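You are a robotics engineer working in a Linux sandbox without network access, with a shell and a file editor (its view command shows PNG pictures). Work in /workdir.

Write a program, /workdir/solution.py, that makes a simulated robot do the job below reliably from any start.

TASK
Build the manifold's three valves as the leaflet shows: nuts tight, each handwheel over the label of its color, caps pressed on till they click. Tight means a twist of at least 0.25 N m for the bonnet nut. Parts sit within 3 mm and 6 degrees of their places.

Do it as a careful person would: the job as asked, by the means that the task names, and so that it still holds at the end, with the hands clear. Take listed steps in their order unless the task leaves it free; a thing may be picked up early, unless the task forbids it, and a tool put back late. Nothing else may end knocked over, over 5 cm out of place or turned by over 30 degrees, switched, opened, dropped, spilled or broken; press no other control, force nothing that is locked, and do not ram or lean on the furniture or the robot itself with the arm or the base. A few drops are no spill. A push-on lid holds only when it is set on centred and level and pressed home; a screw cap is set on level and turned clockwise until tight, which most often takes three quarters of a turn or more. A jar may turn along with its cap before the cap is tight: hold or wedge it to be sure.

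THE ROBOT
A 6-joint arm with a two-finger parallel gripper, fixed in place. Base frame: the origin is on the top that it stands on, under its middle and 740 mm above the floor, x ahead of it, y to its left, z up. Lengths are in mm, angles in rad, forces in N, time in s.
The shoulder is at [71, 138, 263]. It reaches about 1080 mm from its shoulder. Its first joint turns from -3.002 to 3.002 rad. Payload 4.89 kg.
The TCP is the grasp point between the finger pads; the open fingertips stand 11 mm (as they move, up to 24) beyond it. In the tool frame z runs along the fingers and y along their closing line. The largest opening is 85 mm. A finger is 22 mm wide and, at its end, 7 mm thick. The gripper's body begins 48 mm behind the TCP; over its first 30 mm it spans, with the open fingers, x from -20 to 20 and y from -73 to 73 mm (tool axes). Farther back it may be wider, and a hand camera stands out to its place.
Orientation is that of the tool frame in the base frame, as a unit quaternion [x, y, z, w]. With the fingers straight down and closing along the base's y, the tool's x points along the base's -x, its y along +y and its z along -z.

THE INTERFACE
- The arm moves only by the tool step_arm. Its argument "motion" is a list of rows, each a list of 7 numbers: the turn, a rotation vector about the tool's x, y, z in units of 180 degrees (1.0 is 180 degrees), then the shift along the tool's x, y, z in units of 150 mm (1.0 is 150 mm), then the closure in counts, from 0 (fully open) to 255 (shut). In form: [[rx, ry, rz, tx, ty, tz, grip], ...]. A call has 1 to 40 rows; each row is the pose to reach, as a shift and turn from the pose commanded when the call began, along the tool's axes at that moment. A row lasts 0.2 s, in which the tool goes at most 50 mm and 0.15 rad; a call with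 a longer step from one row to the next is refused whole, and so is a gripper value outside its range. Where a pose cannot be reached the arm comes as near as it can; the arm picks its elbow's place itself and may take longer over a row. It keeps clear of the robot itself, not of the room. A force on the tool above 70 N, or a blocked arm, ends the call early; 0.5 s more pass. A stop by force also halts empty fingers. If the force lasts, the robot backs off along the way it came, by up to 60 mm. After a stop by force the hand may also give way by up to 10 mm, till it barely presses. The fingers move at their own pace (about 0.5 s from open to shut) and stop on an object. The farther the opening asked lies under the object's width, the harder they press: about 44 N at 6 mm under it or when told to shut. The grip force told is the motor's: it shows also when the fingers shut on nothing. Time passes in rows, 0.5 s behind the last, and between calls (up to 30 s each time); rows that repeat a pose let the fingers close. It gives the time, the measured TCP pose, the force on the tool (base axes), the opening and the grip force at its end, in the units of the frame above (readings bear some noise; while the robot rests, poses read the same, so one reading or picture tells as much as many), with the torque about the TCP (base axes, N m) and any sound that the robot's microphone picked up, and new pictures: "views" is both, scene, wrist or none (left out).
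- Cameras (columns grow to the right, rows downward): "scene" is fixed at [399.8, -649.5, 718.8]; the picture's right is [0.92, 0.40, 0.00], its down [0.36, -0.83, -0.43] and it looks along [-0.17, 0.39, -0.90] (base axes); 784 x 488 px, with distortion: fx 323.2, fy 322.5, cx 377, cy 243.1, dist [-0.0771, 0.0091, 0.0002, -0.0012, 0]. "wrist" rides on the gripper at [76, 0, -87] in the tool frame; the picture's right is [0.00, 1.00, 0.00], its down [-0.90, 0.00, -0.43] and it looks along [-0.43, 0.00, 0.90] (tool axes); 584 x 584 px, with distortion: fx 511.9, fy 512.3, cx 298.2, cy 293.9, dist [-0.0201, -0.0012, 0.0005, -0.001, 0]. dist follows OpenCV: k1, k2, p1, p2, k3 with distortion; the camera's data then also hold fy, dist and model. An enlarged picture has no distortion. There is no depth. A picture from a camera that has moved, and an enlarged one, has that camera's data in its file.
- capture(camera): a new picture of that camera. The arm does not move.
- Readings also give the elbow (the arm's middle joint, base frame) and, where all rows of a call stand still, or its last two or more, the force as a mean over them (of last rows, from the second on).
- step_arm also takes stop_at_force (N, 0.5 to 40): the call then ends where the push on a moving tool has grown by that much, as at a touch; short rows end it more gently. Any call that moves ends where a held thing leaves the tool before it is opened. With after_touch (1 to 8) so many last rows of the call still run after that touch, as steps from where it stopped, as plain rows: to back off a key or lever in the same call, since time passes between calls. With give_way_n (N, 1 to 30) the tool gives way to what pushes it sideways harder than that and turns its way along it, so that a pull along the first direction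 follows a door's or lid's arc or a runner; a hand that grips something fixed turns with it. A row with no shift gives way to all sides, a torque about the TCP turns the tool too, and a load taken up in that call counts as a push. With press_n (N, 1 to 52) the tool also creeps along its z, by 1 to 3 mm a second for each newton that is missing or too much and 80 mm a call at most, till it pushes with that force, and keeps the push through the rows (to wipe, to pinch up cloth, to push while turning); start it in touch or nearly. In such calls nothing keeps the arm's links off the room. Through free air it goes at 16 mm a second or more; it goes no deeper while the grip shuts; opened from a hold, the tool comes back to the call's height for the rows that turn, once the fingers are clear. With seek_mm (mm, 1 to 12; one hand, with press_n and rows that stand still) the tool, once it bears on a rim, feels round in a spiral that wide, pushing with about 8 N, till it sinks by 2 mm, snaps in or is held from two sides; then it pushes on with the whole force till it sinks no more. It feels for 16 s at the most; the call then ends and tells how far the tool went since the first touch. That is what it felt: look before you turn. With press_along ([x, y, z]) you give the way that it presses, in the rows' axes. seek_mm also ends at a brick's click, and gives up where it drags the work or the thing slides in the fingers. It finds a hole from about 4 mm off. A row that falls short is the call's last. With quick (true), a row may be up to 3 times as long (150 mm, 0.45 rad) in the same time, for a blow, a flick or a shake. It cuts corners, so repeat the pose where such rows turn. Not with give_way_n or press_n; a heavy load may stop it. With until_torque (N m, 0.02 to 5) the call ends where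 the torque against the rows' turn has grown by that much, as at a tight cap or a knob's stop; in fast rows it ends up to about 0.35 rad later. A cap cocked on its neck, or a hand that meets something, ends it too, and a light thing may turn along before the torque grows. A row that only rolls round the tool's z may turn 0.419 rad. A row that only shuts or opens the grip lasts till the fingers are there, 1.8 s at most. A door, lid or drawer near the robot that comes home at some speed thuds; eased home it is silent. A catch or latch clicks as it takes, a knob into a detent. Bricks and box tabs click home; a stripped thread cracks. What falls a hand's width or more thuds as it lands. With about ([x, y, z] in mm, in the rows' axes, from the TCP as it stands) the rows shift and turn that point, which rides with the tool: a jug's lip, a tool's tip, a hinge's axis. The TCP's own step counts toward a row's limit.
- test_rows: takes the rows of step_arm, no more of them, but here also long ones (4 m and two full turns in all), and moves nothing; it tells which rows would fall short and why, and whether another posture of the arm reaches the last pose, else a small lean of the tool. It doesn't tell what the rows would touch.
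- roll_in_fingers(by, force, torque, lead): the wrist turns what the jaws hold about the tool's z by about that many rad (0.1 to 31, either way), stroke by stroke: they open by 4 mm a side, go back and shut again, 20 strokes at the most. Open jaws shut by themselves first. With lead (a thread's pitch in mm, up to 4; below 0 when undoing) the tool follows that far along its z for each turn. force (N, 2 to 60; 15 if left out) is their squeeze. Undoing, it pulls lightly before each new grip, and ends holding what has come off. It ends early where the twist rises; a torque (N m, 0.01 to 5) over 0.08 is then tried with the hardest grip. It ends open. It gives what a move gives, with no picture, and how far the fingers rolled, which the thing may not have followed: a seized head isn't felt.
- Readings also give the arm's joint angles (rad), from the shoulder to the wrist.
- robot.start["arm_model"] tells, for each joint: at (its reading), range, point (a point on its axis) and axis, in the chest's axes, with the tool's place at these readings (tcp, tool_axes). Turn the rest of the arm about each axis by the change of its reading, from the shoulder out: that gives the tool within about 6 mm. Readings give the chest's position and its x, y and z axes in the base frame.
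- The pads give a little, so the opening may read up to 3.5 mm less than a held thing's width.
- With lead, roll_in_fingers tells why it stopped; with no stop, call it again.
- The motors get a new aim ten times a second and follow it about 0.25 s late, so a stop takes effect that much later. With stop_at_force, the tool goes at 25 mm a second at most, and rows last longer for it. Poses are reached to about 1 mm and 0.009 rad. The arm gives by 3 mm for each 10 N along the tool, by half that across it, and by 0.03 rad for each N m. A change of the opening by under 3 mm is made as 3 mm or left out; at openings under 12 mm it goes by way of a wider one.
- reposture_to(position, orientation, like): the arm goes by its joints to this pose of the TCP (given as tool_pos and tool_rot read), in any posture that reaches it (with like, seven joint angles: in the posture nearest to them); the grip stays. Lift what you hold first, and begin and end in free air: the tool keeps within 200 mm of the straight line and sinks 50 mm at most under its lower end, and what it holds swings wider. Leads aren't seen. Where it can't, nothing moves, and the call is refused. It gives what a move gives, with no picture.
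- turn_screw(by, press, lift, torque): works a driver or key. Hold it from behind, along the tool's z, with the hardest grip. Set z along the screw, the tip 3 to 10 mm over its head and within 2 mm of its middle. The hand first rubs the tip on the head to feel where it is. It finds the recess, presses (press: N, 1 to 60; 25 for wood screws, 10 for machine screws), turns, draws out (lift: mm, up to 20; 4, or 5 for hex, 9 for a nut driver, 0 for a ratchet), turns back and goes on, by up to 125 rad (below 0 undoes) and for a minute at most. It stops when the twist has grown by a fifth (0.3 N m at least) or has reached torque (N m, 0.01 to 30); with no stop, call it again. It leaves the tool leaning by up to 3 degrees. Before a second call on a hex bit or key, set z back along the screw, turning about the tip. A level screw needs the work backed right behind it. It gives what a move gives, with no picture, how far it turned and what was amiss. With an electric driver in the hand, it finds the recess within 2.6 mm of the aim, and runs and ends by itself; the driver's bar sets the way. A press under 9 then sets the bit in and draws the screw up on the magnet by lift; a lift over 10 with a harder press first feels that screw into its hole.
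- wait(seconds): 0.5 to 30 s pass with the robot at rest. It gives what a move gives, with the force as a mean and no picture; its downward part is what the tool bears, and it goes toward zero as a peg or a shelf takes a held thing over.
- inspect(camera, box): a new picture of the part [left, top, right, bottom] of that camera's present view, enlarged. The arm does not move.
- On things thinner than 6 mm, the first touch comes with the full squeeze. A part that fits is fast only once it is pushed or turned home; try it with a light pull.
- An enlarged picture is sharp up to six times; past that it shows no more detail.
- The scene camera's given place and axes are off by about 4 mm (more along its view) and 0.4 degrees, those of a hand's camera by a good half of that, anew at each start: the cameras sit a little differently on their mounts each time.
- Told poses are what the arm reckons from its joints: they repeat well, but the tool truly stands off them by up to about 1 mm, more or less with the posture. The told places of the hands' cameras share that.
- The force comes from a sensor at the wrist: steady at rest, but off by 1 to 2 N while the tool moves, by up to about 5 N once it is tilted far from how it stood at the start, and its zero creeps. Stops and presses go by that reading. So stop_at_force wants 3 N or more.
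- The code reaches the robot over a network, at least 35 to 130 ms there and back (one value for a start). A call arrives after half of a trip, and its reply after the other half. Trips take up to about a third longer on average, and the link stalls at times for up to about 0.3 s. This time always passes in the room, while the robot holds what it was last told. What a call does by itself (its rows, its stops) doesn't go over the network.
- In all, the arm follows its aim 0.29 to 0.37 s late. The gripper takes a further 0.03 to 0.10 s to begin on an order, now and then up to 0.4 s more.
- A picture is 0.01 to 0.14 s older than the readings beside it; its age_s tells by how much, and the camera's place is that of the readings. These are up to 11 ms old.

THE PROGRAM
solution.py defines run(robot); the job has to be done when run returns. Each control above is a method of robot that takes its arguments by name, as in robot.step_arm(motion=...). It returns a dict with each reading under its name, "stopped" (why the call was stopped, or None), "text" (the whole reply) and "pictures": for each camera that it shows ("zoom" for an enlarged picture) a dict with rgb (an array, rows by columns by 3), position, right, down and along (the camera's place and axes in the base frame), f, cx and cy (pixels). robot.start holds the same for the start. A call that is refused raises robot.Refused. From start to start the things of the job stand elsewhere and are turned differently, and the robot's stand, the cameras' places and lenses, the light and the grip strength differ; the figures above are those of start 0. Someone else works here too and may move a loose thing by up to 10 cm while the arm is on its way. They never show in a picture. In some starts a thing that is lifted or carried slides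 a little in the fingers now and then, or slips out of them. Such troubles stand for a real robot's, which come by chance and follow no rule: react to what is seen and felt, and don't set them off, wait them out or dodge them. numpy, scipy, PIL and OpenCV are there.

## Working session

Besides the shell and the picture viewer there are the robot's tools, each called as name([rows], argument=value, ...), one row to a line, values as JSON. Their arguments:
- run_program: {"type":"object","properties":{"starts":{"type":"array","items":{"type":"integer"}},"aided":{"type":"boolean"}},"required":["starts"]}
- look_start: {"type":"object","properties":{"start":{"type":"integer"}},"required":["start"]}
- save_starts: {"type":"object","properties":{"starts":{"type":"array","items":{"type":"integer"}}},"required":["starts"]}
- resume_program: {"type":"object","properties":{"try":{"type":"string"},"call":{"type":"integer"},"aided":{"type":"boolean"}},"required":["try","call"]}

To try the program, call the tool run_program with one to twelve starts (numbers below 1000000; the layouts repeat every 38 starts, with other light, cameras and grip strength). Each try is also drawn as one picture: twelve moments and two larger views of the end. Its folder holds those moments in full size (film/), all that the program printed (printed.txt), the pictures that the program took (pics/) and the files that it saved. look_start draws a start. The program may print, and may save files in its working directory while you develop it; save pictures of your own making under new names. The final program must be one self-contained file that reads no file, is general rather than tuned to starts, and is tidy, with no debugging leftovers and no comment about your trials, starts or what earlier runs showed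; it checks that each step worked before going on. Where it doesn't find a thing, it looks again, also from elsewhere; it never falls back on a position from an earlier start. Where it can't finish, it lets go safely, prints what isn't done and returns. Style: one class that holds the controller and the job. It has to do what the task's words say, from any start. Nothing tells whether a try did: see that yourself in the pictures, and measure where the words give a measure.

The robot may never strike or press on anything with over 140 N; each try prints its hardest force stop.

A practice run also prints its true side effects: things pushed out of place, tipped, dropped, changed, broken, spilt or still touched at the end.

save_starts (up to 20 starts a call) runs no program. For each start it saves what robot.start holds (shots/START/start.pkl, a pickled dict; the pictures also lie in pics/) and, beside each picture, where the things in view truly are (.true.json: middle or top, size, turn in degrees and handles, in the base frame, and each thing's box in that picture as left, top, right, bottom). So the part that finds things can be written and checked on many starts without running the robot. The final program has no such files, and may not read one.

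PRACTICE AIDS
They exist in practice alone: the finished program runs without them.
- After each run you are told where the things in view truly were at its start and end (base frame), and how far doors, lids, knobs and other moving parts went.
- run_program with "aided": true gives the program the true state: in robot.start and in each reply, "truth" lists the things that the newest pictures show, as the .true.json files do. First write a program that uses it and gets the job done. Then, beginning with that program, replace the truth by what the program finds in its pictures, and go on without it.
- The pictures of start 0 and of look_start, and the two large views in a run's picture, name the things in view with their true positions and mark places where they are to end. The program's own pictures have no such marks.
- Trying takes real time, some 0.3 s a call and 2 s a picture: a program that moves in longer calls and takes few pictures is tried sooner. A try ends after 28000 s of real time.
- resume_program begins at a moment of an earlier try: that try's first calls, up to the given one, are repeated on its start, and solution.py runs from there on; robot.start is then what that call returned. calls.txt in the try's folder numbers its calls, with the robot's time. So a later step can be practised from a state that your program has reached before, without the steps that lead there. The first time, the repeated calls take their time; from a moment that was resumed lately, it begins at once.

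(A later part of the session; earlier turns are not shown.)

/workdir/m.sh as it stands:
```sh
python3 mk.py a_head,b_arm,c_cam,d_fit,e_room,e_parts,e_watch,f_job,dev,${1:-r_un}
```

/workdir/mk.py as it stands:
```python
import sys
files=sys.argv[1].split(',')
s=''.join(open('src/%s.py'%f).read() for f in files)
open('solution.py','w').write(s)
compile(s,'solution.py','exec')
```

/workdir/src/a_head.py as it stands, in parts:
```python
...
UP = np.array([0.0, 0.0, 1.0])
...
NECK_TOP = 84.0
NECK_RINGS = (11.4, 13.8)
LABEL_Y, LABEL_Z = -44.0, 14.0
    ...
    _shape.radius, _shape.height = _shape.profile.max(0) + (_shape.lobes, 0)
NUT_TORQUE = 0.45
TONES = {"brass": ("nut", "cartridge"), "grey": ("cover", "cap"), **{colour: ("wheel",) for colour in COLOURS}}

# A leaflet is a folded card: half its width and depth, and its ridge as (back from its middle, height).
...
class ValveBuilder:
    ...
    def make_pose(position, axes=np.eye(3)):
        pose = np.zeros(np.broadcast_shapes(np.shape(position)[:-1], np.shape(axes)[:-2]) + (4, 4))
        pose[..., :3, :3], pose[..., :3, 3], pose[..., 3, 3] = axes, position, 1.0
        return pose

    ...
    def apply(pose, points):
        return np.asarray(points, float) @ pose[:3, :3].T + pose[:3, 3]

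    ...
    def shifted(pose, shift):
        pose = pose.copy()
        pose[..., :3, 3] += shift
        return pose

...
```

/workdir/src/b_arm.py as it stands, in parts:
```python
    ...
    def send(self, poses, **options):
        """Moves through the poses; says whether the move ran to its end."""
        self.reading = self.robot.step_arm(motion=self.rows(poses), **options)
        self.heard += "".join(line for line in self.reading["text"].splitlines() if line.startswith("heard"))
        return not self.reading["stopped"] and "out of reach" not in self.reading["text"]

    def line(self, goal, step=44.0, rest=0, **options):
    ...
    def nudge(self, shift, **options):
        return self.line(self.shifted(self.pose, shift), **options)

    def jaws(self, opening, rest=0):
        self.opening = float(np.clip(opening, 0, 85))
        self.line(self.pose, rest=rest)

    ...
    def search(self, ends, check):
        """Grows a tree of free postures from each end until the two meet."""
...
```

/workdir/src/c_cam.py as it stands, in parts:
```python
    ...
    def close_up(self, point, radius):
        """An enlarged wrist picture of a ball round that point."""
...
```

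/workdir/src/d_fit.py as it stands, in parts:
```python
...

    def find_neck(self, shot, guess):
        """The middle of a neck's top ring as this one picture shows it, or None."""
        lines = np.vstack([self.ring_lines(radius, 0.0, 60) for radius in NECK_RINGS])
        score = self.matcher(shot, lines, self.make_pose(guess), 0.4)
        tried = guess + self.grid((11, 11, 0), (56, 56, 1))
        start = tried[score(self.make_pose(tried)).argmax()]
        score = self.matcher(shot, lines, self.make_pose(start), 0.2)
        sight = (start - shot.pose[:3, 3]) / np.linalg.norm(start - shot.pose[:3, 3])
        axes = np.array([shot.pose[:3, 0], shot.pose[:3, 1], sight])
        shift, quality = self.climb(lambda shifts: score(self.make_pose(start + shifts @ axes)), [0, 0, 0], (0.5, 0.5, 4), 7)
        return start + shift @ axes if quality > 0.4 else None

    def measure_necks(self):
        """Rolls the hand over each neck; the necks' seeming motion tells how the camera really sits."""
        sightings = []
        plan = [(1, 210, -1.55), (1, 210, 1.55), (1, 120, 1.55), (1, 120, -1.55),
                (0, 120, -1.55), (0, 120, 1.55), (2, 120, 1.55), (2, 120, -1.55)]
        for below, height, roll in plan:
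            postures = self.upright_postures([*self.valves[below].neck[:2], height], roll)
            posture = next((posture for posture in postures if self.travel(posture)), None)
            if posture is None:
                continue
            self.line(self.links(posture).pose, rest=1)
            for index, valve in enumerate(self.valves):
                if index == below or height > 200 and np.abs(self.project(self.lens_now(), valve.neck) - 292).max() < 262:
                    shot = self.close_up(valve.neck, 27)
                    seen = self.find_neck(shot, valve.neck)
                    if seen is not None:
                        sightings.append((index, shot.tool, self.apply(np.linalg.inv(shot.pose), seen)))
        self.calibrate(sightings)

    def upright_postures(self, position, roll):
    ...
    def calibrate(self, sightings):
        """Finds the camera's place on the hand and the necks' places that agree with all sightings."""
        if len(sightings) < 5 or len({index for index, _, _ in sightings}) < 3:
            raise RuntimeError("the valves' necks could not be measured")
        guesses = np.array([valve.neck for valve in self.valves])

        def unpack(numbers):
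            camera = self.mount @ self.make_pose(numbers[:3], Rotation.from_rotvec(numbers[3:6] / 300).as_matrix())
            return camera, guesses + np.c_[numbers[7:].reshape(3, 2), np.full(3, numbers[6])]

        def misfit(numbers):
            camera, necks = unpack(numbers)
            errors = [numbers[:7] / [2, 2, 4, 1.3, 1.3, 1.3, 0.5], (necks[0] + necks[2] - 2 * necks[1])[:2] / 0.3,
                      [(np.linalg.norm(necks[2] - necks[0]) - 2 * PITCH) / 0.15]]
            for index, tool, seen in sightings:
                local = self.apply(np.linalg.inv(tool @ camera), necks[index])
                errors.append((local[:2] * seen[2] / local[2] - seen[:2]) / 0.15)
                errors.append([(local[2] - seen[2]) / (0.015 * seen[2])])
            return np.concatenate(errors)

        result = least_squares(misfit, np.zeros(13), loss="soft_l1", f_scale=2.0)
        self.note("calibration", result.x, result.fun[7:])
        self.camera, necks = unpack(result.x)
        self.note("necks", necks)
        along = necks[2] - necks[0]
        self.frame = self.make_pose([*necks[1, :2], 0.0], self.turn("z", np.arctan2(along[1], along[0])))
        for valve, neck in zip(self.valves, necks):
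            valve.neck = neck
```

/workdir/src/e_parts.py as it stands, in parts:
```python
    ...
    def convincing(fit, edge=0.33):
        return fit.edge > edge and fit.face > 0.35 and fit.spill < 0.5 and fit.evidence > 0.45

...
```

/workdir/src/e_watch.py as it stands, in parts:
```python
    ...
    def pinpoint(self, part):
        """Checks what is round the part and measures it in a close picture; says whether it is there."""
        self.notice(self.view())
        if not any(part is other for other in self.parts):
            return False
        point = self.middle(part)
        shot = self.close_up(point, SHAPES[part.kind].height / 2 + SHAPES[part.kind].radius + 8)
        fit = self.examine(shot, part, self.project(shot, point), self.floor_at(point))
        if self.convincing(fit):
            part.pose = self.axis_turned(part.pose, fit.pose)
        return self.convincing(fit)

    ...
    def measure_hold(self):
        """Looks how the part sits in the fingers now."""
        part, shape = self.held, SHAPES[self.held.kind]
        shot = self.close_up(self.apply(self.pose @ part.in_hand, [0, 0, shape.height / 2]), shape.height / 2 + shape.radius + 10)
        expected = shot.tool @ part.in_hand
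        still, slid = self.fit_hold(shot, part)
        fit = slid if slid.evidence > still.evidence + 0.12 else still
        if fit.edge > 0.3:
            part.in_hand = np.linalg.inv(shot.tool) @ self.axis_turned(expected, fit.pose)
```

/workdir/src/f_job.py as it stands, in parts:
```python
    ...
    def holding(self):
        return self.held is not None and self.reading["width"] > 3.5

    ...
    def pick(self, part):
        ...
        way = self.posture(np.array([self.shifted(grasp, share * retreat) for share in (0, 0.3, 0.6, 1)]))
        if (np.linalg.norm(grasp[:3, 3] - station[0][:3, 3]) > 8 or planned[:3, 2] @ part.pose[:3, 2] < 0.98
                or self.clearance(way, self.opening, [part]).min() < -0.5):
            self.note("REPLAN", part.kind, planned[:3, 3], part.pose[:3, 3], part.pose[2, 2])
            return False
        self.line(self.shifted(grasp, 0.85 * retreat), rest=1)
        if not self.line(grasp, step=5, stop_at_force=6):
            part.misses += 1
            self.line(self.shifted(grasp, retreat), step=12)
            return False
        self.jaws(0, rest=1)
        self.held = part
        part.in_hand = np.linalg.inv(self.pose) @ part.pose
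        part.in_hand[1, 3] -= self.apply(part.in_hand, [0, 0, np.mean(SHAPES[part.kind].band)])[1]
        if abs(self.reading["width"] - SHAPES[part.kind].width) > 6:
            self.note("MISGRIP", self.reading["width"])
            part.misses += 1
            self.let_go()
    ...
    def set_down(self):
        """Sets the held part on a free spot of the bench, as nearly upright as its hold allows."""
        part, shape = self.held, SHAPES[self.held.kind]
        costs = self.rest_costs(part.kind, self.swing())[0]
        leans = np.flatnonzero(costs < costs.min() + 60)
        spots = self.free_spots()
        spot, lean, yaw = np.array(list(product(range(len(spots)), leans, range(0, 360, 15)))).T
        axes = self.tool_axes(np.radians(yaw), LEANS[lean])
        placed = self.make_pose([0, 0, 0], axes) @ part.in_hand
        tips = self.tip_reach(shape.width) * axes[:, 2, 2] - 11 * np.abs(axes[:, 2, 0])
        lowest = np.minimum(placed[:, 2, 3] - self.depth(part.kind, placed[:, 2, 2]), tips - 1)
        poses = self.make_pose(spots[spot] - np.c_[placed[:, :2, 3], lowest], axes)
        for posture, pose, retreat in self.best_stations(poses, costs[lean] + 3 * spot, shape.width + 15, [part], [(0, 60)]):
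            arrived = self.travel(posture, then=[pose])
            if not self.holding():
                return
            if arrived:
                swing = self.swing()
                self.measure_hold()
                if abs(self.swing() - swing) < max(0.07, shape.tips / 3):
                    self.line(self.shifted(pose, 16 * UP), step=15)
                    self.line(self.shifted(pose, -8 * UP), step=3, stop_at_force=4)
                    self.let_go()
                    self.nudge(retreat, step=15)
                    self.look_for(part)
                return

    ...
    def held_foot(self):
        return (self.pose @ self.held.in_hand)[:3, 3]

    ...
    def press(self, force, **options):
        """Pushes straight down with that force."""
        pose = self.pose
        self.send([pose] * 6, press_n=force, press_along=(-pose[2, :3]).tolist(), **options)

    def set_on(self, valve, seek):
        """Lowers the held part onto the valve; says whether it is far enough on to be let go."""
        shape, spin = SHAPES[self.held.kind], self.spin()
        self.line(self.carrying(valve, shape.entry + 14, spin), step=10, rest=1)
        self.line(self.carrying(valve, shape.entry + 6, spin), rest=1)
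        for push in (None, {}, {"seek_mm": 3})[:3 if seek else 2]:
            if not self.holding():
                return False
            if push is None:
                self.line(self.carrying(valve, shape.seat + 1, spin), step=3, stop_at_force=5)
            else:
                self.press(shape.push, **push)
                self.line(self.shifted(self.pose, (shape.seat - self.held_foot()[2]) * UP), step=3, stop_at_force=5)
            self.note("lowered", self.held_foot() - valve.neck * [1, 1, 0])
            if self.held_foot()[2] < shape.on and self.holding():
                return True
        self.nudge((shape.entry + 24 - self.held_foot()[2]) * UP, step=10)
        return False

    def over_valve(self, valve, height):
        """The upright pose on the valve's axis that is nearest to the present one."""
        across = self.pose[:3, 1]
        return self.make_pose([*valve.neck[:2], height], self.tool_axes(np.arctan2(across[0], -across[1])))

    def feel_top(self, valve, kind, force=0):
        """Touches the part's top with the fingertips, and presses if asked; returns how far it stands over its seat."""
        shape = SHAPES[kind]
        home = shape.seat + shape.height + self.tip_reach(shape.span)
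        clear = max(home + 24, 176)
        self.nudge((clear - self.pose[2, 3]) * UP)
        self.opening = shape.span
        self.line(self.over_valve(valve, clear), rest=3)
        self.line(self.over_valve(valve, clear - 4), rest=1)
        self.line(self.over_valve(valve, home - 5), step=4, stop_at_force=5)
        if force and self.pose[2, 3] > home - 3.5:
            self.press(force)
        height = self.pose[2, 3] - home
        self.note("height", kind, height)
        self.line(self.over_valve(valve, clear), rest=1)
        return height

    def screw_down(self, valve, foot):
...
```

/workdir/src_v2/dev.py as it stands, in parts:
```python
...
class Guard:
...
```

```bash
cd /workdir && cat > summ.py <<'EOF'
import sys,glob,re
for d in sorted(glob.glob('runs/%s_start*'%sys.argv[1]),key=lambda x:int(x.split('start')[1])):
    out=[];kind='';last=0
    for l in open(d+'/log.txt'):
        if l[0]!='#': last=l.split()[0]
        if l.startswith('# pick'): kind=l.split()[2]
        if l.startswith('# parts') and l.split()[2]!='15': out.append(l[2:12])
        if re.match('# [A-Z]{4}',l): out.append(kind+':'+l.split()[1]+'@%s'%last)
        elif 'left the tool' in l: out.append('%s:LEFT@%s'%(kind,last))
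        elif 'stopped' in l and not re.search('as much as was asked|twist at the wrist',l): out.append(kind+':STOP@'+last)
        elif 'thud' in l or 'crack' in l: out.append('THUD@'+last)
    print(d.split('start')[1],'; '.join(out)[:500],open(d+'/printed.txt').read()[:300].strip())
EOF
python3 summ.py 023; grep -h -A1 '^# calibration' runs/023*/log.txt | cut -c1-420; grep -h '^# hold' runs/023_start{2,3}/log.txt | cut -c7-
```

```text
2 nut:SETDOWN@218; cover:SETDOWN@306 
3 cartridge:STOP@133; cover:SETDOWN@287; cover:LEFT@320; wheel:SETDOWN@327; wheel:SETDOWN@370 
13 cover:SETDOWN@284; wheel:SETDOWN@322; wheel:LEFT@372 
# calibration [2.86, 2.11, -1.82, -0.63, 0.14, -0.74, -0.07, 2.66, 5.42, 2.47, 5.39, 2.3, 5.34] [0.06, -0.08, 1.35, 0.55, 0.43, -0.88, 0.37, 0.37, -0.9, -1.04, -0.14, -0.9, -0.53, -0.06, -0.92, 0.22, -0.43, -0.85, 0.81, -0.14, -0.84, -0.39, -0.64, -0.82, -0.51, -0.59, -0.93, -0.4, 0.46, -0.96, 1.01, 0.32, -0.85, 0.02, 0.46, -0.8]
# necks [[262.16, -685.94, 83.93], [194.9, -618.69, 83.93], [127.65, -551.46, 83.93]]
--
# calibration [0.31, -0.58, 1.39, -1.09, 0.33, 0.65, 0.03, -0.93, 2.1, -0.78, 2.24, -0.63, 2.4] [0.04, 0.11, -0.02, 0.84, -0.02, -0.96, 0.36, 0.34, -0.95, -0.09, 0.53, -0.72, -0.29, -0.1, -1.08, -0.33, 0.17, -1.06, -0.45, -0.47, -1.03, 0.34, 0.13, -0.92, -0.23, -0.02, -0.97, -0.63, -0.07, -0.95, 0.54, 0.09, -0.9, 0.2, 0.32, -0.87, -0.2, -1.01, -0.96]
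# necks [[261.74, -686.02, 84.03], [194.61, -618.8, 84.03], [127.5, -551.56, 84.03]]
--
# calibration [-0.15, -0.42, -5.17, 2.25, 0.49, 0.26, -0.06, -1.61, 0.47, -1.1, 0.7, -1.01, 1.0] [-1.36, 0.24, -0.32, -0.43, -0.05, -1.08, 0.37, 0.0, -0.87, -0.36, -0.81, -0.56, -0.17, 1.06, -0.79, 1.11, -1.35, -0.94, 0.05, 0.26, -0.98, -0.65, 1.31, 2.68, 0.26, -1.95, -1.1, -0.62, 1.26, 2.53, -0.49, -1.34, -1.02, 1.11, 1.57, 2.65]
# necks [[225.99, -580.22, 83.94], [159.15, -512.99, 83.94], [91.89, -445.69, 83.94]]
 cartridge [0.36, 0.12, 0.0, 0.0, 0.56, 0.62] [-0.04, 0.09, 1.57, 1.31, 0.63, 0.66]
 cartridge [0.06, -0.04, 0.0, 0.0, 0.61, 0.62] [-0.33, -0.05, 1.84, 1.71, 0.64, 0.64]
 cartridge [-0.39, 0.1, 0.0, 0.0, 0.56, 0.61] [-0.48, 0.05, 1.17, 1.48, 0.62, 0.65]
 nut [0.19, -0.0, 0.0, 0.0, 0.51, 0.81] [0.07, 0.0, 0.33, 0.67, 0.57, 0.87]
 nut [-0.18, -0.04, 0.0, 0.0, 0.58, 0.89] [-0.59, 0.0, 0.59, 0.04, 0.62, 0.95]
 nut [-0.28, -0.03, -0.0, 0.0, 0.65, 0.8] [-0.27, 0.0, 0.07, 0.52, 0.7, 0.86]
 nut [-0.15, -0.0, -0.0, 0.0, 0.52, 0.78] [-0.12, 0.01, 0.17, 0.92, 0.58, 0.85]
 cover [-0.36, 0.11, 0.0, 0.0, 0.32, 0.58] [-1.36, 0.0, 1.83, 0.08, 0.56, 0.82]
 cover [0.19, 0.04, 0.0, 0.0, 0.34, 0.55] [-0.52, 0.0, 1.55, 0.21, 0.56, 0.78]
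 cover [0.2, -0.04, -0.0, 0.0, 0.4, 0.66] [-1.07, -0.0, 2.5, 0.07, 0.6, 0.84]
 cover [-0.1, -0.16, -0.0, 0.0, 0.25, 0.47] [-1.09, 0.0, 2.16, 0.14, 0.53, 0.76]
 wheel [-0.29, -0.15, -0.0, 0.0, 0.46, 0.6] [-1.79, -0.1, 1.94, 0.67, 0.6, 0.79]
 wheel [0.02, -0.1, 0.0, 0.0, 0.41, 0.66] [-1.13, -0.02, 1.48, 0.19, 0.56, 0.84]
 wheel [-0.2, -0.0, -0.0, 0.0, 0.49, 0.75] [-0.84, 0.0, 1.1, 0.3, 0.61, 0.89]
 cap [-0.51, -0.04, 0.0, 0.0, 0.71, 0.67] [0.04, -0.02, -0.86, 0.07, 0.75, 0.69]
 cap [-0.29, -0.0, -0.0, 0.0, 0.64, 0.56] [0.56, -0.0, -1.07, 0.7, 0.69, 0.56]
 cap [0.0, 0.0, 0.0, 0.0, 0.65, 0.68] [1.03, 0.0, -1.39, 0.37, 0.74, 0.71]
 cartridge [-0.44, 0.1, -0.0, 0.0, 0.59, 0.66] [-1.16, 0.05, 2.49, 1.91, 0.64, 0.72]
 cartridge [-0.38, -0.06, -0.0, 0.0, 0.59, 0.66] [-0.82, -0.03, 1.9, 1.58, 0.66, 0.71]
 cartridge [-0.67, -0.07, -0.0, 0.0, 0.56, 0.66] [-0.93, -0.07, 1.59, 1.4, 0.64, 0.69]
 nut [-0.53, 0.06, 0.0, 0.0, 0.51, 0.77] [-0.63, 0.06, 0.32, 1.02, 0.6, 0.87]
 nut [-0.39, 0.08, -0.0, 0.0, 0.38, 0.67] [-0.62, 0.06, 0.86, 1.13, 0.53, 0.85]
 nut [0.15, 0.03, 0.0, 0.0, 0.48, 0.72] [-0.5, 0.02, 0.91, 0.71, 0.64, 0.9]
 cover [-0.47, 0.0, -0.0, 0.0, 0.37, 0.63] [-1.48, -0.01, 2.23, 0.58, 0.58, 0.83]
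 cover [-0.41, 0.01, -0.0, 0.0, 0.36, 0.65] [-1.53, 0.13, 2.59, 0.76, 0.58, 0.86]
 cover [-0.56, 0.16, -0.0, 0.0, 0.47, 0.72] [0.13, 0.07, 0.96, 3.26, 0.57, 0.81]
 cover [-0.47, -0.25, 0.0, 0.0, 0.25, 0.48] [-1.52, -0.01, 2.23, 0.6, 0.52, 0.77]
 wheel [-0.13, 0.15, 0.0, 0.0, 0.57, 0.82] [-1.2, 0.0, 1.6, 0.43, 0.71, 1.0]
 wheel [-1.18, 0.27, 0.0, 0.0, 0.5, 0.65] [-2.19, -0.02, 1.71, 0.11, 0.64, 0.83]
 wheel [-0.15, 0.06, -0.0, 0.0, 0.55, 0.83] [-1.0, 0.01, 1.81, 1.01, 0.67, 1.0]
 wheel [-0.84, 0.45, 0.0, 0.0, 0.41, 0.66] [-2.31, 0.0, 2.36, 0.28, 0.59, 0.91]
 wheel [-1.14, -0.25, 0.0, 0.0, 0.39, 0.67] [-1.98, 0.08, 2.05, 0.84, 0.6, 0.91]
 cap [0.55, 0.06, 0.0, 0.0, 0.65, 0.73] [0.99, 0.08, -0.46, 0.77, 0.68, 0.75]
 cap [-0.17, 0.05, 0.0, 0.0, 0.68, 0.68] [0.39, 0.09, -0.63, 0.51, 0.69, 0.68]
 cap [-0.44, 0.1, 0.0, 0.0, 0.67, 0.73] [0.1, 0.09, -0.68, 0.53, 0.7, 0.73]
```

View /workdir/runs/023_start3/film.png

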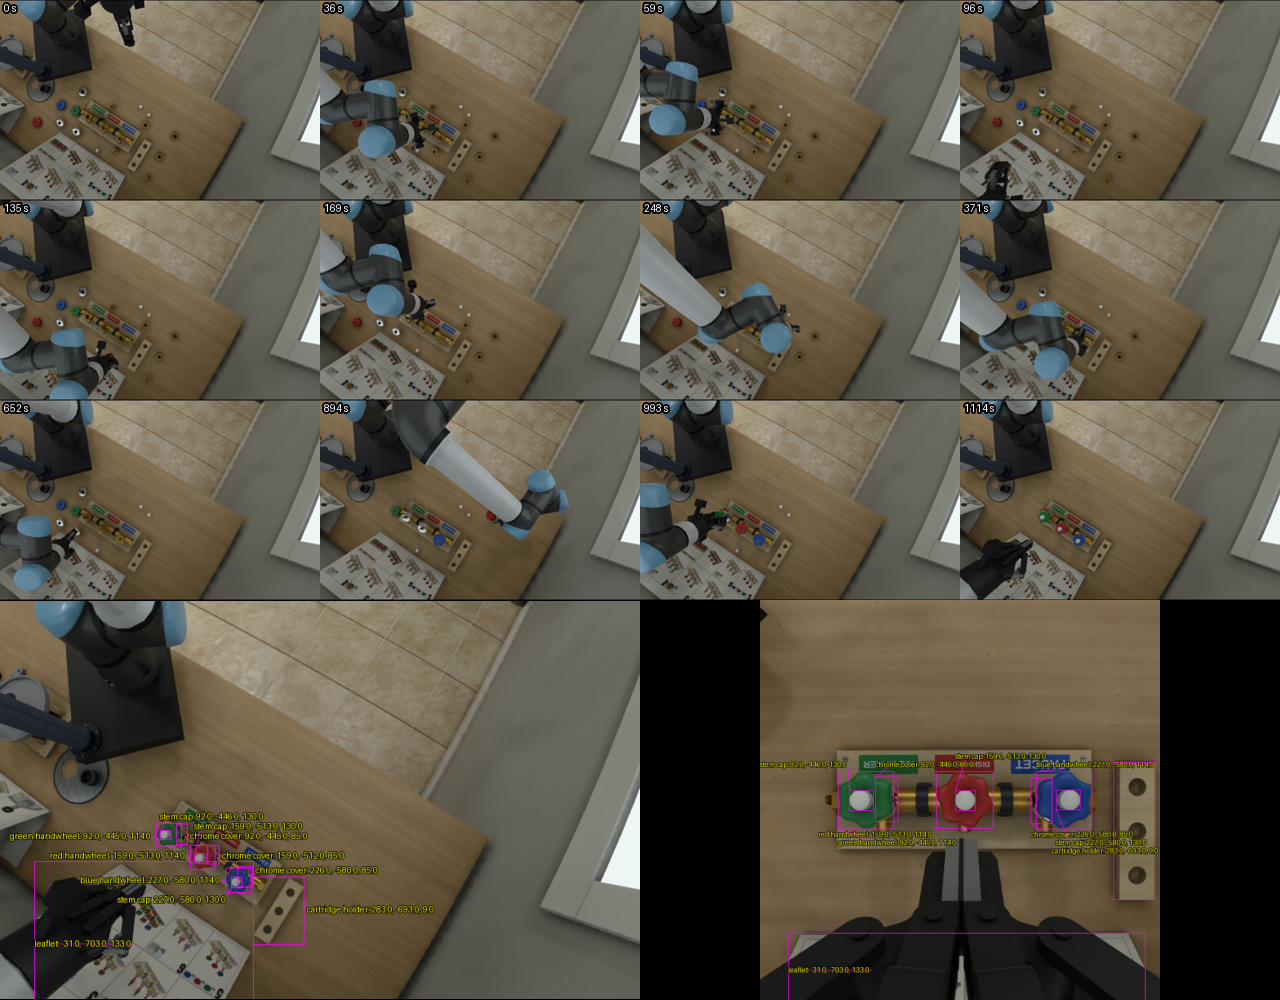

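```bash
cd /workdir && cat > lg.sh <<'EOF'
# lg.sh run_start from to
awk -v a=$2 -v b=$3 '$1!="#"{n=$1} n>=a && n<=b' runs/$1/log.txt | sed "s/step_arm //; s/'//g; s/motion: //; s/stop_at_force/saf/; s/, /,/g" | cut -c1-${4:-230}
EOF
sh lg.sh 023_start3 126 138; echo; sh lg.sh 023_start3 312 322; echo; sh lg.sh 023_start13 364 373
```

```text
126 {1,saf: 5} 179.0 [159.2,-514.1,112.6] [0.3,6.9,32.7] [0.29,0.11,-0.01] 16.1 44.2 
# lowered [-0.07,-1.27,65.91]
127 {1} 181.0 [159.2,-514.1,112.5] [0.1,0.1,-0.1] [0.02,0.01,0.0] 31.3 0.0 
128 {2} 182.2 [159.4,-512.1,165.4] [0.2,-0.3,-0.3] [0.04,0.03,-0.02] 31.3 0.0 
129 {4} 183.7 [159.1,-513.8,177.6] [0.2,-0.2,-0.5] [0.04,0.03,-0.02] 0.0 31.5 
130 {2} 184.9 [158.5,-512.5,174.5] [0.0,-0.2,-0.3] [0.02,0.01,0.01] 0.0 31.4 
131 {7,saf: 5} 187.1 [159.1,-513.5,154.4] [0.2,-0.3,0.3] [0.02,0.03,0.02] 0.0 34.1 stopped in row 7: the force on the tool changed by as much as was asked; the commanded pose now lies on the rows line,as far along as the tool got
132 {6,press_n: 25,press_along: [-0.0028288260171970224,0.005657652034394044,0.9999799941582944]} 189.0 [158.9,-514.0,153.8] [-0.2,4.8,24.4] [0.12,0.05,0.02] 0.0 34.0 
# height cartridge -0.2
133 {2} 190.0 [158.9,-514.0,154.5] [0.5,0.3,0.8] [0.03,0.04,0.01] 0.0 34.3 stops so far: 1,the hardest at 70 N|stopped in row 2: the force on the tool passed its limit at 70 N (the readings are from after the stop); the commanded 
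# pick cartridge [297.27,-815.74,0.0] 1.0
# station [-1.45,738.78,100.9,0.0,0.0,-0.05] 0.0 [0.0,0.0,75.0]
134 test_rows {7}  every row is in reach
135 {15,saf: 14,views: wrist} 208.9 [297.7,-815.6,121.8] [0.3,0.3,-0.2] [-0.03,0.04,0.02] 30.8 0.1 stops so far: 1,the hardest at 70 N
136 inspect {camera: wrist,box: [156,139,432,415]}  2.11 times; it has an f,cx and cy of its own
# examine cartridge [298.17,-814.11,0.0] 1.0 [0.51,0.92,0.0,0.76,0.81] [298.04,-813.98,-0.54] 1.0
137 {2} 211.6 [297.7,-814.4,111.0] [0.3,-0.2,-0.2] [0.05,0.04,0.01] 30.8 0.2 stops so far: 1,the hardest at 70 N
138 {13,saf: 6} 214.9 [297.9,-814.0,47.1] [-0.2,-0.1,0.3] [0.03,-0.03,0.02] 30.8 0.0 stops so far: 1,the hardest at 70 N

312 {6,press_n: 10,press_along: [0.01456634343733669,0.0002202471172655712,0.9998938809344083]} 782.6 [91.5,-446.0,106.3] [6.6,-4.0,1.9] [0.05,-0.01,0.01] 48.3 43.5 stops so far: 1,the hardest at 70 N
313 {3,saf: 5} 784.0 [91.8,-445.6,100.6] [3.9,-3.8,1.2] [0.02,0.02,0.0] 48.3 43.5 stops so far: 1,the hardest at 70 N
# lowered [1.09,-0.66,74.69]
314 {1} 785.6 [91.8,-445.6,100.5] [0.6,0.2,-0.3] [-0.02,0.08,0.0] 63.2 0.0 stops so far: 1,the hardest at 70 N
315 {2} 786.8 [90.5,-445.3,175.0] [0.5,0.1,-0.6] [0.02,0.08,-0.04] 63.2 0.1 stops so far: 1,the hardest at 70 N
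316 {4} 788.3 [91.7,-445.7,175.9] [0.5,0.1,-0.7] [0.0,0.07,-0.02] 22.3 0.0 stops so far: 1,the hardest at 70 N
317 {2} 789.5 [91.6,-445.5,171.6] [0.6,0.0,-0.2] [0.04,0.11,0.0] 22.1 0.2 stops so far: 1,the hardest at 70 N
318 {15,saf: 5} 793.3 [92.4,-445.5,120.3] [0.4,-0.3,0.5] [0.02,0.07,0.01] 22.1 0.0 stops so far: 1,the hardest at 70 N|stopped in row 15: the force on the tool changed by as much as was asked; the commanded pose now lies on the ro
319 {6,press_n: 25,press_along: [0.0024501427917638435,0.0014109305146698804,0.9999960030297035]} 795.8 [91.9,-446.6,120.3] [1.4,1.4,24.2] [0.27,0.01,0.0] 19.6 0.9 stops so far: 1,the hardest at 70 N
# height cover 0.4
320 {3} 796.9 [91.8,-446.1,121.2] [0.4,-0.1,-0.4] [0.04,0.07,0.02] 22.3 0.0 stops so far: 1,the hardest at 70 N|stopped in row 2: the held thing left the tool; the commanded pose is now the measured one
# pick wheel [-84.03,-344.53,-0.0] 1.0
# station [-1.76,326.81,21.23,-0.24,-0.7,-1.21] 42.0 [44.91,-22.39,55.74]
321 test_rows {6}  every row is in reach
322 {13,views: wrist} 800.8 [-33.5,-369.1,80.9] [1.0,-2.9,1.3] [0.25,0.0,-0.2] 68.1 0.2 stops so far: 1,the hardest at 70 N

364 {2} 830.1 [193.8,-619.1,160.9] [0.2,0.5,-1.0] [-0.06,0.04,0.01] 52.8 43.6 
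365 {10,saf: 5} 832.8 [193.8,-618.6,131.7] [3.5,0.1,-0.3] [-0.17,-0.03,0.02] 52.8 43.4 
# lowered [0.42,-0.29,107.04]
366 {1} 833.9 [193.2,-618.1,131.6] [-0.2,0.9,-1.0] [-0.13,-0.02,0.01] 67.5 0.1 
367 {2} 834.9 [193.2,-617.8,175.7] [0.0,0.9,-1.5] [-0.14,0.0,-0.01] 67.5 0.0 
368 {4} 836.4 [195.0,-618.8,175.8] [-0.2,0.8,-1.5] [-0.12,-0.01,-0.01] 22.1 0.1 
369 {2} 837.5 [195.0,-618.9,172.8] [0.3,0.9,-1.2] [-0.13,0.04,0.01] 22.1 0.1 
370 {9,saf: 5} 840.0 [194.3,-618.4,144.8] [0.4,0.5,-0.6] [-0.08,0.02,0.02] 22.1 0.2 stopped in row 9: the force on the tool changed by as much as was asked; the commanded pose now lies on the rows line,as far along as the tool got
371 {6,press_n: 25,press_along: [0.001727937794239408,-0.006083780983884582,0.9999800007199744]} 841.9 [194.6,-619.1,145.0] [-1.1,6.6,23.6] [0.04,0.09,0.01] 19.8 3.1 
# height wheel -0.4
372 {2} 842.7 [194.9,-618.1,165.0] [-0.3,0.7,-1.3] [-0.08,-0.03,-0.01] 22.4 0.0 stopped in row 2: the held thing left the tool; the commanded pose is now the measured one
# pick wheel [153.98,-381.96,-0.0] 1.0
# station [-1.68,269.62,77.54,0.0,0.0,-0.42] 0.0 [0.0,0.0,75.0]
373 test_rows {9}  every row is in reach
```

```bash
cd /workdir && sed -n 128,136p runs/023_start3/calls.txt | cut -c1-200; cat > src/r_x.py <<'EOF'

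class Dev(ValveBuilder):
    def __init__(s,robot):
        s.robot=robot; s.reading=robot.start; s.opening=0.0; s.heard=''
def run(robot):
    b=Dev(Guard.__new__(Guard)); 
EOF
cat > src/r_x.py <<'EOF'

class Dev(ValveBuilder):
    def __init__(s,robot):
        s.robot=robot; s.reading=robot.start; s.opening=0.0; s.heard=''
def run(robot):
    b=Dev(robot); P=b.pose; top=b.make_pose([159.15,-512.99,176],P[:3,:3]); 
    def say(t): r=b.reading; print(t,r['tool_pos'][2],r['force'],(r['stopped'] or '')[:60])
    say('start')
    b.line(top,rest=1); say('fast')
    for k in range(12):
        b.line(top,rest=1); b.line(b.shifted(top,-16*UP),rest=1)
        b.line(b.shifted(top,-27*UP),step=4,stop_at_force=5)
        b.press(25 if k<6 else 40); say('press')
        if k%2: b.line(top,rest=1); say(' fast')
        else:
            b.send([b.shifted(b.pose,1.5*i*UP) for i in range(1,11)]); say(' slow')
EOF
sh m.sh r_x
```

```text
128 182.2 s step_arm
129 183.7 s step_arm
130 184.9 s step_arm
131 187.1 s step_arm
132 189.0 s step_arm
133 190.0 s step_arm
134 190.7 s test_rows
135 208.9 s step_arm
136 209.2 s inspect
```

resume_program(try="023_start3", call=132)

```text
start 3: the program ran to its end; ended at 282 s after 61 calls; force stops 1, the hardest at 70 N; side effects: none; picture: runs/024_start3/film.png
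truly, at the start (base frame, mm): valve cartridge middle [202.0, -419.0, 32.0], turned 140.0 degrees; chrome cover middle [-16.0, -503.0, 11.0], turned -166.0 degrees; blue handwheel middle [-82.0, -345.0, 8.0], turned 149.0 degrees; valve cartridge middle [165.0, -644.0, 32.0], turned -119.0 degrees; chrome cover middle [58.0, -304.0, 11.0], turned 144.0 degrees; red handwheel middle [-240.0, -404.0, 8.0], turned -127.0 degrees; valve cartridge middle [298.0, -813.0, 32.0], turned -112.0 degrees; chrome cover middle [-97.0, -438.0, 11.0], turned -44.0 degrees; green handwheel middle [-5.0, -394.0, 8.0], turned 166.0 degrees; bonnet nut middle [483.0, -641.0, 8.0], turned -40.0 degrees; stem cap middle [375.0, -502.0, 8.0], turned -114.0 degrees; bonnet nut middle [348.0, -550.0, 8.0], turned -50.0 degrees; stem cap middle [71.0, -623.0, 8.0], turned -47.0 degrees; bonnet nut middle [381.0, -723.0, 8.0], turned 86.0 degrees; stem cap middle [344.0, -450.0, 8.0], turned -32.0 degrees
truly, at the end (base frame, mm): valve cartridge middle [159.0, -513.0, 98.0], turned 141.0 degrees; valve cartridge middle [227.0, -580.0, 98.0], turned -99.0 degrees; chrome cover middle [58.0, -304.0, 11.0], turned 144.0 degrees; red handwheel middle [-240.0, -404.0, 8.0], turned -127.0 degrees; valve cartridge middle [298.0, -813.0, 32.0], turned -112.0 degrees; green handwheel middle [-5.0, -394.0, 8.0], turned 166.0 degrees; bonnet nut middle [483.0, -641.0, 8.0], turned -40.0 degrees; stem cap middle [375.0, -502.0, 8.0], turned -114.0 degrees; bonnet nut middle [348.0, -550.0, 8.0], turned -50.0 degrees; stem cap middle [71.0, -623.0, 8.0], turned -47.0 degrees; bonnet nut middle [381.0, -723.0, 8.0], turned 86.0 degrees; stem cap middle [344.0, -450.0, 8.0], turned -32.0 degrees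; cartridge holder middle [283.0, -693.0, 9.0], turned 135.0 degrees; leaflet middle [-31.0, -703.0, 133.0], turned 135.0 degrees
start 153.8 [-0.2, 4.8, 24.4] 
fast 154.3 [0.3, 0.2, 0.9] stopped in row 2: the force on the tool passed its limit at 
press 153.9 [0.2, 6.7, 25.4] 
 slow 159.1 [0.3, 0.2, -0.2] 
press 153.8 [0.2, 5.2, 26.7] 
 fast 165.3 [0.2, -0.2, -0.3] 
press 154.0 [0.1, 3.8, 24.1] 
 slow 158.2 [0.0, -0.1, -0.6] 
press 153.8 [-0.2, 3.9, 24.4] 
 fast 166.2 [0.2, 0.1, -0.2] 
press 153.8 [0.6, 6.6, 25.2] 
 slow 159.1 [-0.1, 0.0, -0.1] 
press 153.8 [0.3, 6.5, 25.2] 
 fast 166.8 [0.2, 0.1, -0.4] 
press 153.8 [-0.8, 8.8, 40.0] 
 slow 154.3 [-0.2, 0.8, 3.2] 
press 153.9 [0.0, 8.1, 39.5] 
 fast 159.6 [0.3, -0.3, -0.5] 
press 154.0 [-0.1, 9.1, 39.8] 
 slow 154.4 [0.1, 0.9, 3.1] 
press 154.1 [2.8, 8.1, 39.4] 
 fast 159.6 [0.2, 0.0, -0.4] 
press 153.8 [0.1, 8.3, 40.0] 
 slow 154.1 [0.1, 1.7, 5.5] 
press 154.2 [0.2, 8.9, 39.9] 
 fast 159.9 [0.1, 0.1, -0.4]
```

```bash
cd /workdir && cat > src/r_x.py <<'EOF'

class Dev(ValveBuilder):
    def __init__(s,robot):
        s.robot=robot; s.reading=robot.start; s.opening=0.0; s.heard=''
def run(robot):
    b=Dev(robot); P=b.pose; top=b.make_pose([159.15,-512.99,176],P[:3,:3]); 
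    def say(t): r=b.reading; print(t,r['time_s'],r['tool_pos'],r['force'],r['width'],(r['stopped'] or '')[:60])
    for k in range(3):
        b.line(b.pose,rest=3); say('still')
    b.line(top,rest=1); say('fast')
EOF
sh m.sh r_x
```

```text
(no output)
```

resume_program(try="023_start3", call=132)

```text
start 3: the program ran to its end; ended at 195 s after 4 calls; force stops 1, the hardest at 70 N; side effects: valve cartridge0 is still touched; picture: runs/025_start3/film.png
truly, at the start (base frame, mm): valve cartridge middle [202.0, -419.0, 32.0], turned 140.0 degrees; chrome cover middle [-16.0, -503.0, 11.0], turned -166.0 degrees; blue handwheel middle [-82.0, -345.0, 8.0], turned 149.0 degrees; valve cartridge middle [165.0, -644.0, 32.0], turned -119.0 degrees; chrome cover middle [58.0, -304.0, 11.0], turned 144.0 degrees; red handwheel middle [-240.0, -404.0, 8.0], turned -127.0 degrees; valve cartridge middle [298.0, -813.0, 32.0], turned -112.0 degrees; chrome cover middle [-97.0, -438.0, 11.0], turned -44.0 degrees; green handwheel middle [-5.0, -394.0, 8.0], turned 166.0 degrees; bonnet nut middle [483.0, -641.0, 8.0], turned -40.0 degrees; stem cap middle [375.0, -502.0, 8.0], turned -114.0 degrees; bonnet nut middle [348.0, -550.0, 8.0], turned -50.0 degrees; stem cap middle [71.0, -623.0, 8.0], turned -47.0 degrees; bonnet nut middle [381.0, -723.0, 8.0], turned 86.0 degrees; stem cap middle [344.0, -450.0, 8.0], turned -32.0 degrees
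truly, at the end (base frame, mm): valve cartridge middle [159.0, -513.0, 98.0], turned 141.0 degrees; valve cartridge middle [227.0, -580.0, 98.0], turned -99.0 degrees; chrome cover middle [58.0, -304.0, 11.0], turned 144.0 degrees; red handwheel middle [-240.0, -404.0, 8.0], turned -127.0 degrees; valve cartridge middle [298.0, -813.0, 32.0], turned -112.0 degrees; green handwheel middle [-5.0, -394.0, 8.0], turned 166.0 degrees; bonnet nut middle [483.0, -641.0, 8.0], turned -40.0 degrees; stem cap middle [375.0, -502.0, 8.0], turned -114.0 degrees; bonnet nut middle [348.0, -550.0, 8.0], turned -50.0 degrees; stem cap middle [71.0, -623.0, 8.0], turned -47.0 degrees; bonnet nut middle [381.0, -723.0, 8.0], turned 86.0 degrees; stem cap middle [344.0, -450.0, 8.0], turned -32.0 degrees; cartridge holder middle [283.0, -693.0, 9.0], turned 135.0 degrees; leaflet middle [-31.0, -703.0, 133.0], turned 135.0 degrees
still 190.5 [159.0, -514.0, 153.8] [-0.4, 5.0, 24.6] 0.0 
still 192.1 [159.0, -514.0, 153.8] [-0.3, 4.6, 24.3] 0.0 
still 193.7 [159.0, -514.0, 153.8] [-0.3, 4.7, 24.5] 0.0 
fast 194.6 [159.1, -513.6, 154.3] [0.2, 0.0, 1.1] 0.0 stopped in row 2: the force on the tool passed its limit at
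```

```bash
cd /workdir && cat > src/r_x.py <<'EOF'

class Dev(ValveBuilder):
    def __init__(s,robot):
        s.robot=robot; s.reading=robot.start; s.opening=0.0; s.heard=''
def run(robot):
    b=Dev(robot); P=b.pose; top=b.make_pose([159.15,-512.99,176],P[:3,:3]); 
    def say(t): r=b.reading; print(t,r['time_s'],r['tool_pos'],r['force'],r['width'],(r['stopped'] or '')[:60])
    for k in range(5):
        b.send([b.shifted(b.pose,1.5*i*UP) for i in range(1,3)]); say('slow')
    b.line(top,rest=1); say('fast')
EOF
sh m.sh r_x
```

```text
(no output)
```

resume_program(try="023_start3", call=132)

```text
start 3: the program ran to its end; ended at 196 s after 6 calls; force stops 0; side effects: none; picture: runs/026_start3/film.png
truly, at the start (base frame, mm): valve cartridge middle [202.0, -419.0, 32.0], turned 140.0 degrees; chrome cover middle [-16.0, -503.0, 11.0], turned -166.0 degrees; blue handwheel middle [-82.0, -345.0, 8.0], turned 149.0 degrees; valve cartridge middle [165.0, -644.0, 32.0], turned -119.0 degrees; chrome cover middle [58.0, -304.0, 11.0], turned 144.0 degrees; red handwheel middle [-240.0, -404.0, 8.0], turned -127.0 degrees; valve cartridge middle [298.0, -813.0, 32.0], turned -112.0 degrees; chrome cover middle [-97.0, -438.0, 11.0], turned -44.0 degrees; green handwheel middle [-5.0, -394.0, 8.0], turned 166.0 degrees; bonnet nut middle [483.0, -641.0, 8.0], turned -40.0 degrees; stem cap middle [375.0, -502.0, 8.0], turned -114.0 degrees; bonnet nut middle [348.0, -550.0, 8.0], turned -50.0 degrees; stem cap middle [71.0, -623.0, 8.0], turned -47.0 degrees; bonnet nut middle [381.0, -723.0, 8.0], turned 86.0 degrees; stem cap middle [344.0, -450.0, 8.0], turned -32.0 degrees
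truly, at the end (base frame, mm): valve cartridge middle [159.0, -513.0, 98.0], turned 141.0 degrees; chrome cover middle [-16.0, -503.0, 11.0], turned -166.0 degrees; blue handwheel middle [-82.0, -345.0, 8.0], turned 149.0 degrees; valve cartridge middle [227.0, -580.0, 98.0], turned -99.0 degrees; chrome cover middle [58.0, -304.0, 11.0], turned 144.0 degrees; valve cartridge middle [298.0, -813.0, 32.0], turned -112.0 degrees; green handwheel middle [-5.0, -394.0, 8.0], turned 166.0 degrees; bonnet nut middle [483.0, -641.0, 8.0], turned -40.0 degrees; stem cap middle [375.0, -502.0, 8.0], turned -114.0 degrees; bonnet nut middle [348.0, -550.0, 8.0], turned -50.0 degrees; stem cap middle [71.0, -623.0, 8.0], turned -47.0 degrees; bonnet nut middle [381.0, -723.0, 8.0], turned 86.0 degrees; stem cap middle [344.0, -450.0, 8.0], turned -32.0 degrees; cartridge holder middle [283.0, -693.0, 9.0], turned 135.0 degrees; leaflet middle [-31.0, -703.0, 133.0], turned 135.0 degrees
slow 190.1 [159.0, -514.0, 153.9] [-0.3, 2.6, 16.9] 0.0 
slow 191.3 [159.0, -514.1, 154.1] [-0.3, 0.1, 9.3] 0.0 
slow 192.4 [159.1, -514.1, 154.2] [-0.3, -1.2, 4.6] 0.0 
slow 193.7 [159.1, -513.1, 155.4] [0.1, -0.2, -0.4] 0.0 
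slow 194.8 [159.2, -513.0, 158.0] [0.0, -0.3, -0.3] 0.0 
fast 196.0 [159.2, -513.1, 176.7] [0.1, 0.4, -0.2] 0.0
```

```bash
cd /workdir && python3 - <<'EOF'
def sub(fn,a,b,cnt=1):
    s=open(fn).read(); assert a in s,(fn,a); open(fn,'w').write(s.replace(a,b,cnt))
f='src/f_job.py'
sub(f,'''        """Pushes straight down with that force."""
        pose = self.pose
        self.send([pose] * 6, press_n=force, press_along=(-pose[2, :3]).tolist(), **options)
''','''        """Pushes straight down with that force, then eases off: a loaded contact must not be left with a jerk."""
        self.send([self.pose] * 6, press_n=force, press_along=(-self.pose[2, :3]).tolist(), **options)
        load = self.reading["force"][2] - 2
        if load > 1:
            self.nudge(GIVE * load * UP, step=1.5)
''')
sub(f,'''        if force and self.pose[2, 3] > home - 3.5:
            self.press(force)
        height = self.pose[2, 3] - home
        self.note("height", kind, height)
        self.line(self.over_valve(valve, clear), rest=1)
        return height
''','''        if force and self.pose[2, 3] > home + (-3 if kind == "cap" else 1):
            self.press(force)
        height = self.pose[2, 3] - home
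        self.note("height", kind, height)
        self.withdraw(self.over_valve(valve, clear))
        return height
''')
sub(f,'''        self.nudge((clear - self.pose[2, 3]) * UP)
''','''        self.withdraw(self.shifted(self.pose, (clear - self.pose[2, 3]) * UP))
''')
sub(f,'''        self.nudge((shape.entry + 24 - self.held_foot()[2]) * UP, step=10)
''','''        self.withdraw(self.shifted(self.pose, (shape.entry + 24 - self.held_foot()[2]) * UP))
''')
sub(f,'''            self.line(self.shifted(grasp, retreat), step=12)
            return False''','''            self.withdraw(self.shifted(grasp, retreat))
            return False''')
sub(f,'''        self.line(self.shifted(grasp, retreat), step=12)
        return self.holding()''','''        self.withdraw(self.shifted(grasp, retreat))
        return self.holding()''')
sub(f,'self.nudge(retreat, step=15)','self.withdraw(self.shifted(self.pose, retreat))')
sub('src/b_arm.py','''    def jaws(''','''    def withdraw(self, goal):
        """Leaves whatever the hand is at in a straight line, gently at first."""
        for _ in range(3):
            start = self.pose
            way = goal[:3, 3] - start[:3, 3]
            length = np.linalg.norm(way)
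            steps = np.r_[1.5, 3, 6, 11, np.arange(20, length, 15)]
            if length < 3 or self.send([self.shifted(start, way * step / length) for step in steps[steps < length]] + [goal]):
                return

    def jaws(''')
sub('src/a_head.py','NUT_TORQUE = 0.45\n','NUT_TORQUE = 0.45\nGIVE = 0.42  # how far the arm\'s aim lies past the tool for each newton that it presses with\n')
sub('src/a_head.py','(11.4, 13.8)','(11.25, 13.6)')
f='src/d_fit.py'
sub(f,'def find_neck(self, shot, guess):','def find_neck(self, shot, guess, doubt):')
sub(f,'(0.5, 0.5, 4), 7)','(0.5, 0.5, doubt), 7)')
sub(f,'''                    shot = self.close_up(valve.neck, 27)
                    seen = self.find_neck(shot, valve.neck)
                    if seen is not None:
                        sightings.append((index, shot.tool, self.apply(np.linalg.inv(shot.pose), seen)))
        self.calibrate(sightings)
''','''                    shots.append((index, self.close_up(valve.neck, 27)))
        for doubt in (3.0, 0.5):
            sightings = []
            for index, shot in shots:
                shot.pose = shot.tool @ self.camera
                seen = self.find_neck(shot, self.valves[index].neck, doubt)
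                if seen is not None:
                    sightings.append((index, shot.tool, self.apply(np.linalg.inv(shot.pose), seen)))
            self.calibrate(sightings)
''')
sub(f,'''        sightings = []
        plan =''','''        shots = []
        plan =''')
sub(f,'guesses = np.array([valve.neck for valve in self.valves])','guesses = np.array([[*valve.neck[:2], NECK_TOP] for valve in self.valves])')
f='src/e_watch.py'
sub(f,'''        fit = slid if slid.evidence > still.evidence + 0.12 else still
''','''        small = (np.linalg.norm((still.pose - expected)[:3, 3]) < 1.4 and slid.pose[:3, 2] @ expected[:3, 2] > 0.997
                 and np.linalg.norm((slid.pose - expected)[:3, 3]) < 4.5)
        fit = still if small or slid.evidence < still.evidence + 0.06 else slid
        self.note("SLID" if fit is slid else "still")
        self.keep("hold", shot, part, fit.pose, expected)
''')
sub(f,'''        if self.convincing(fit):
            part.pose = self.axis''','''        self.keep("hover", shot, part, fit.pose, part.pose)
        if self.convincing(fit):
            part.pose = self.axis''')
EOF
cat > src/r_un.py <<'EOF'

class Dev(ValveBuilder):
    def note(s,*a): s.robot.note(*a)
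    def keep(s,tag,shot,part,pose,prior):
        with open('keep.pkl','ab') as o: _pickle.dump(dict(i=s.robot._i,tag=tag,kind=part.kind,colour=part.colour,pose=pose,prior=prior,cam=shot.pose,tool=shot.tool,lens=shot.lens,opening=shot.opening,wood=s.wood['wrist']),o)
def run(robot):
    Dev(Guard(robot,1300,9000)).run()
EOF
sh m.sh
```

```text
(no output)
```

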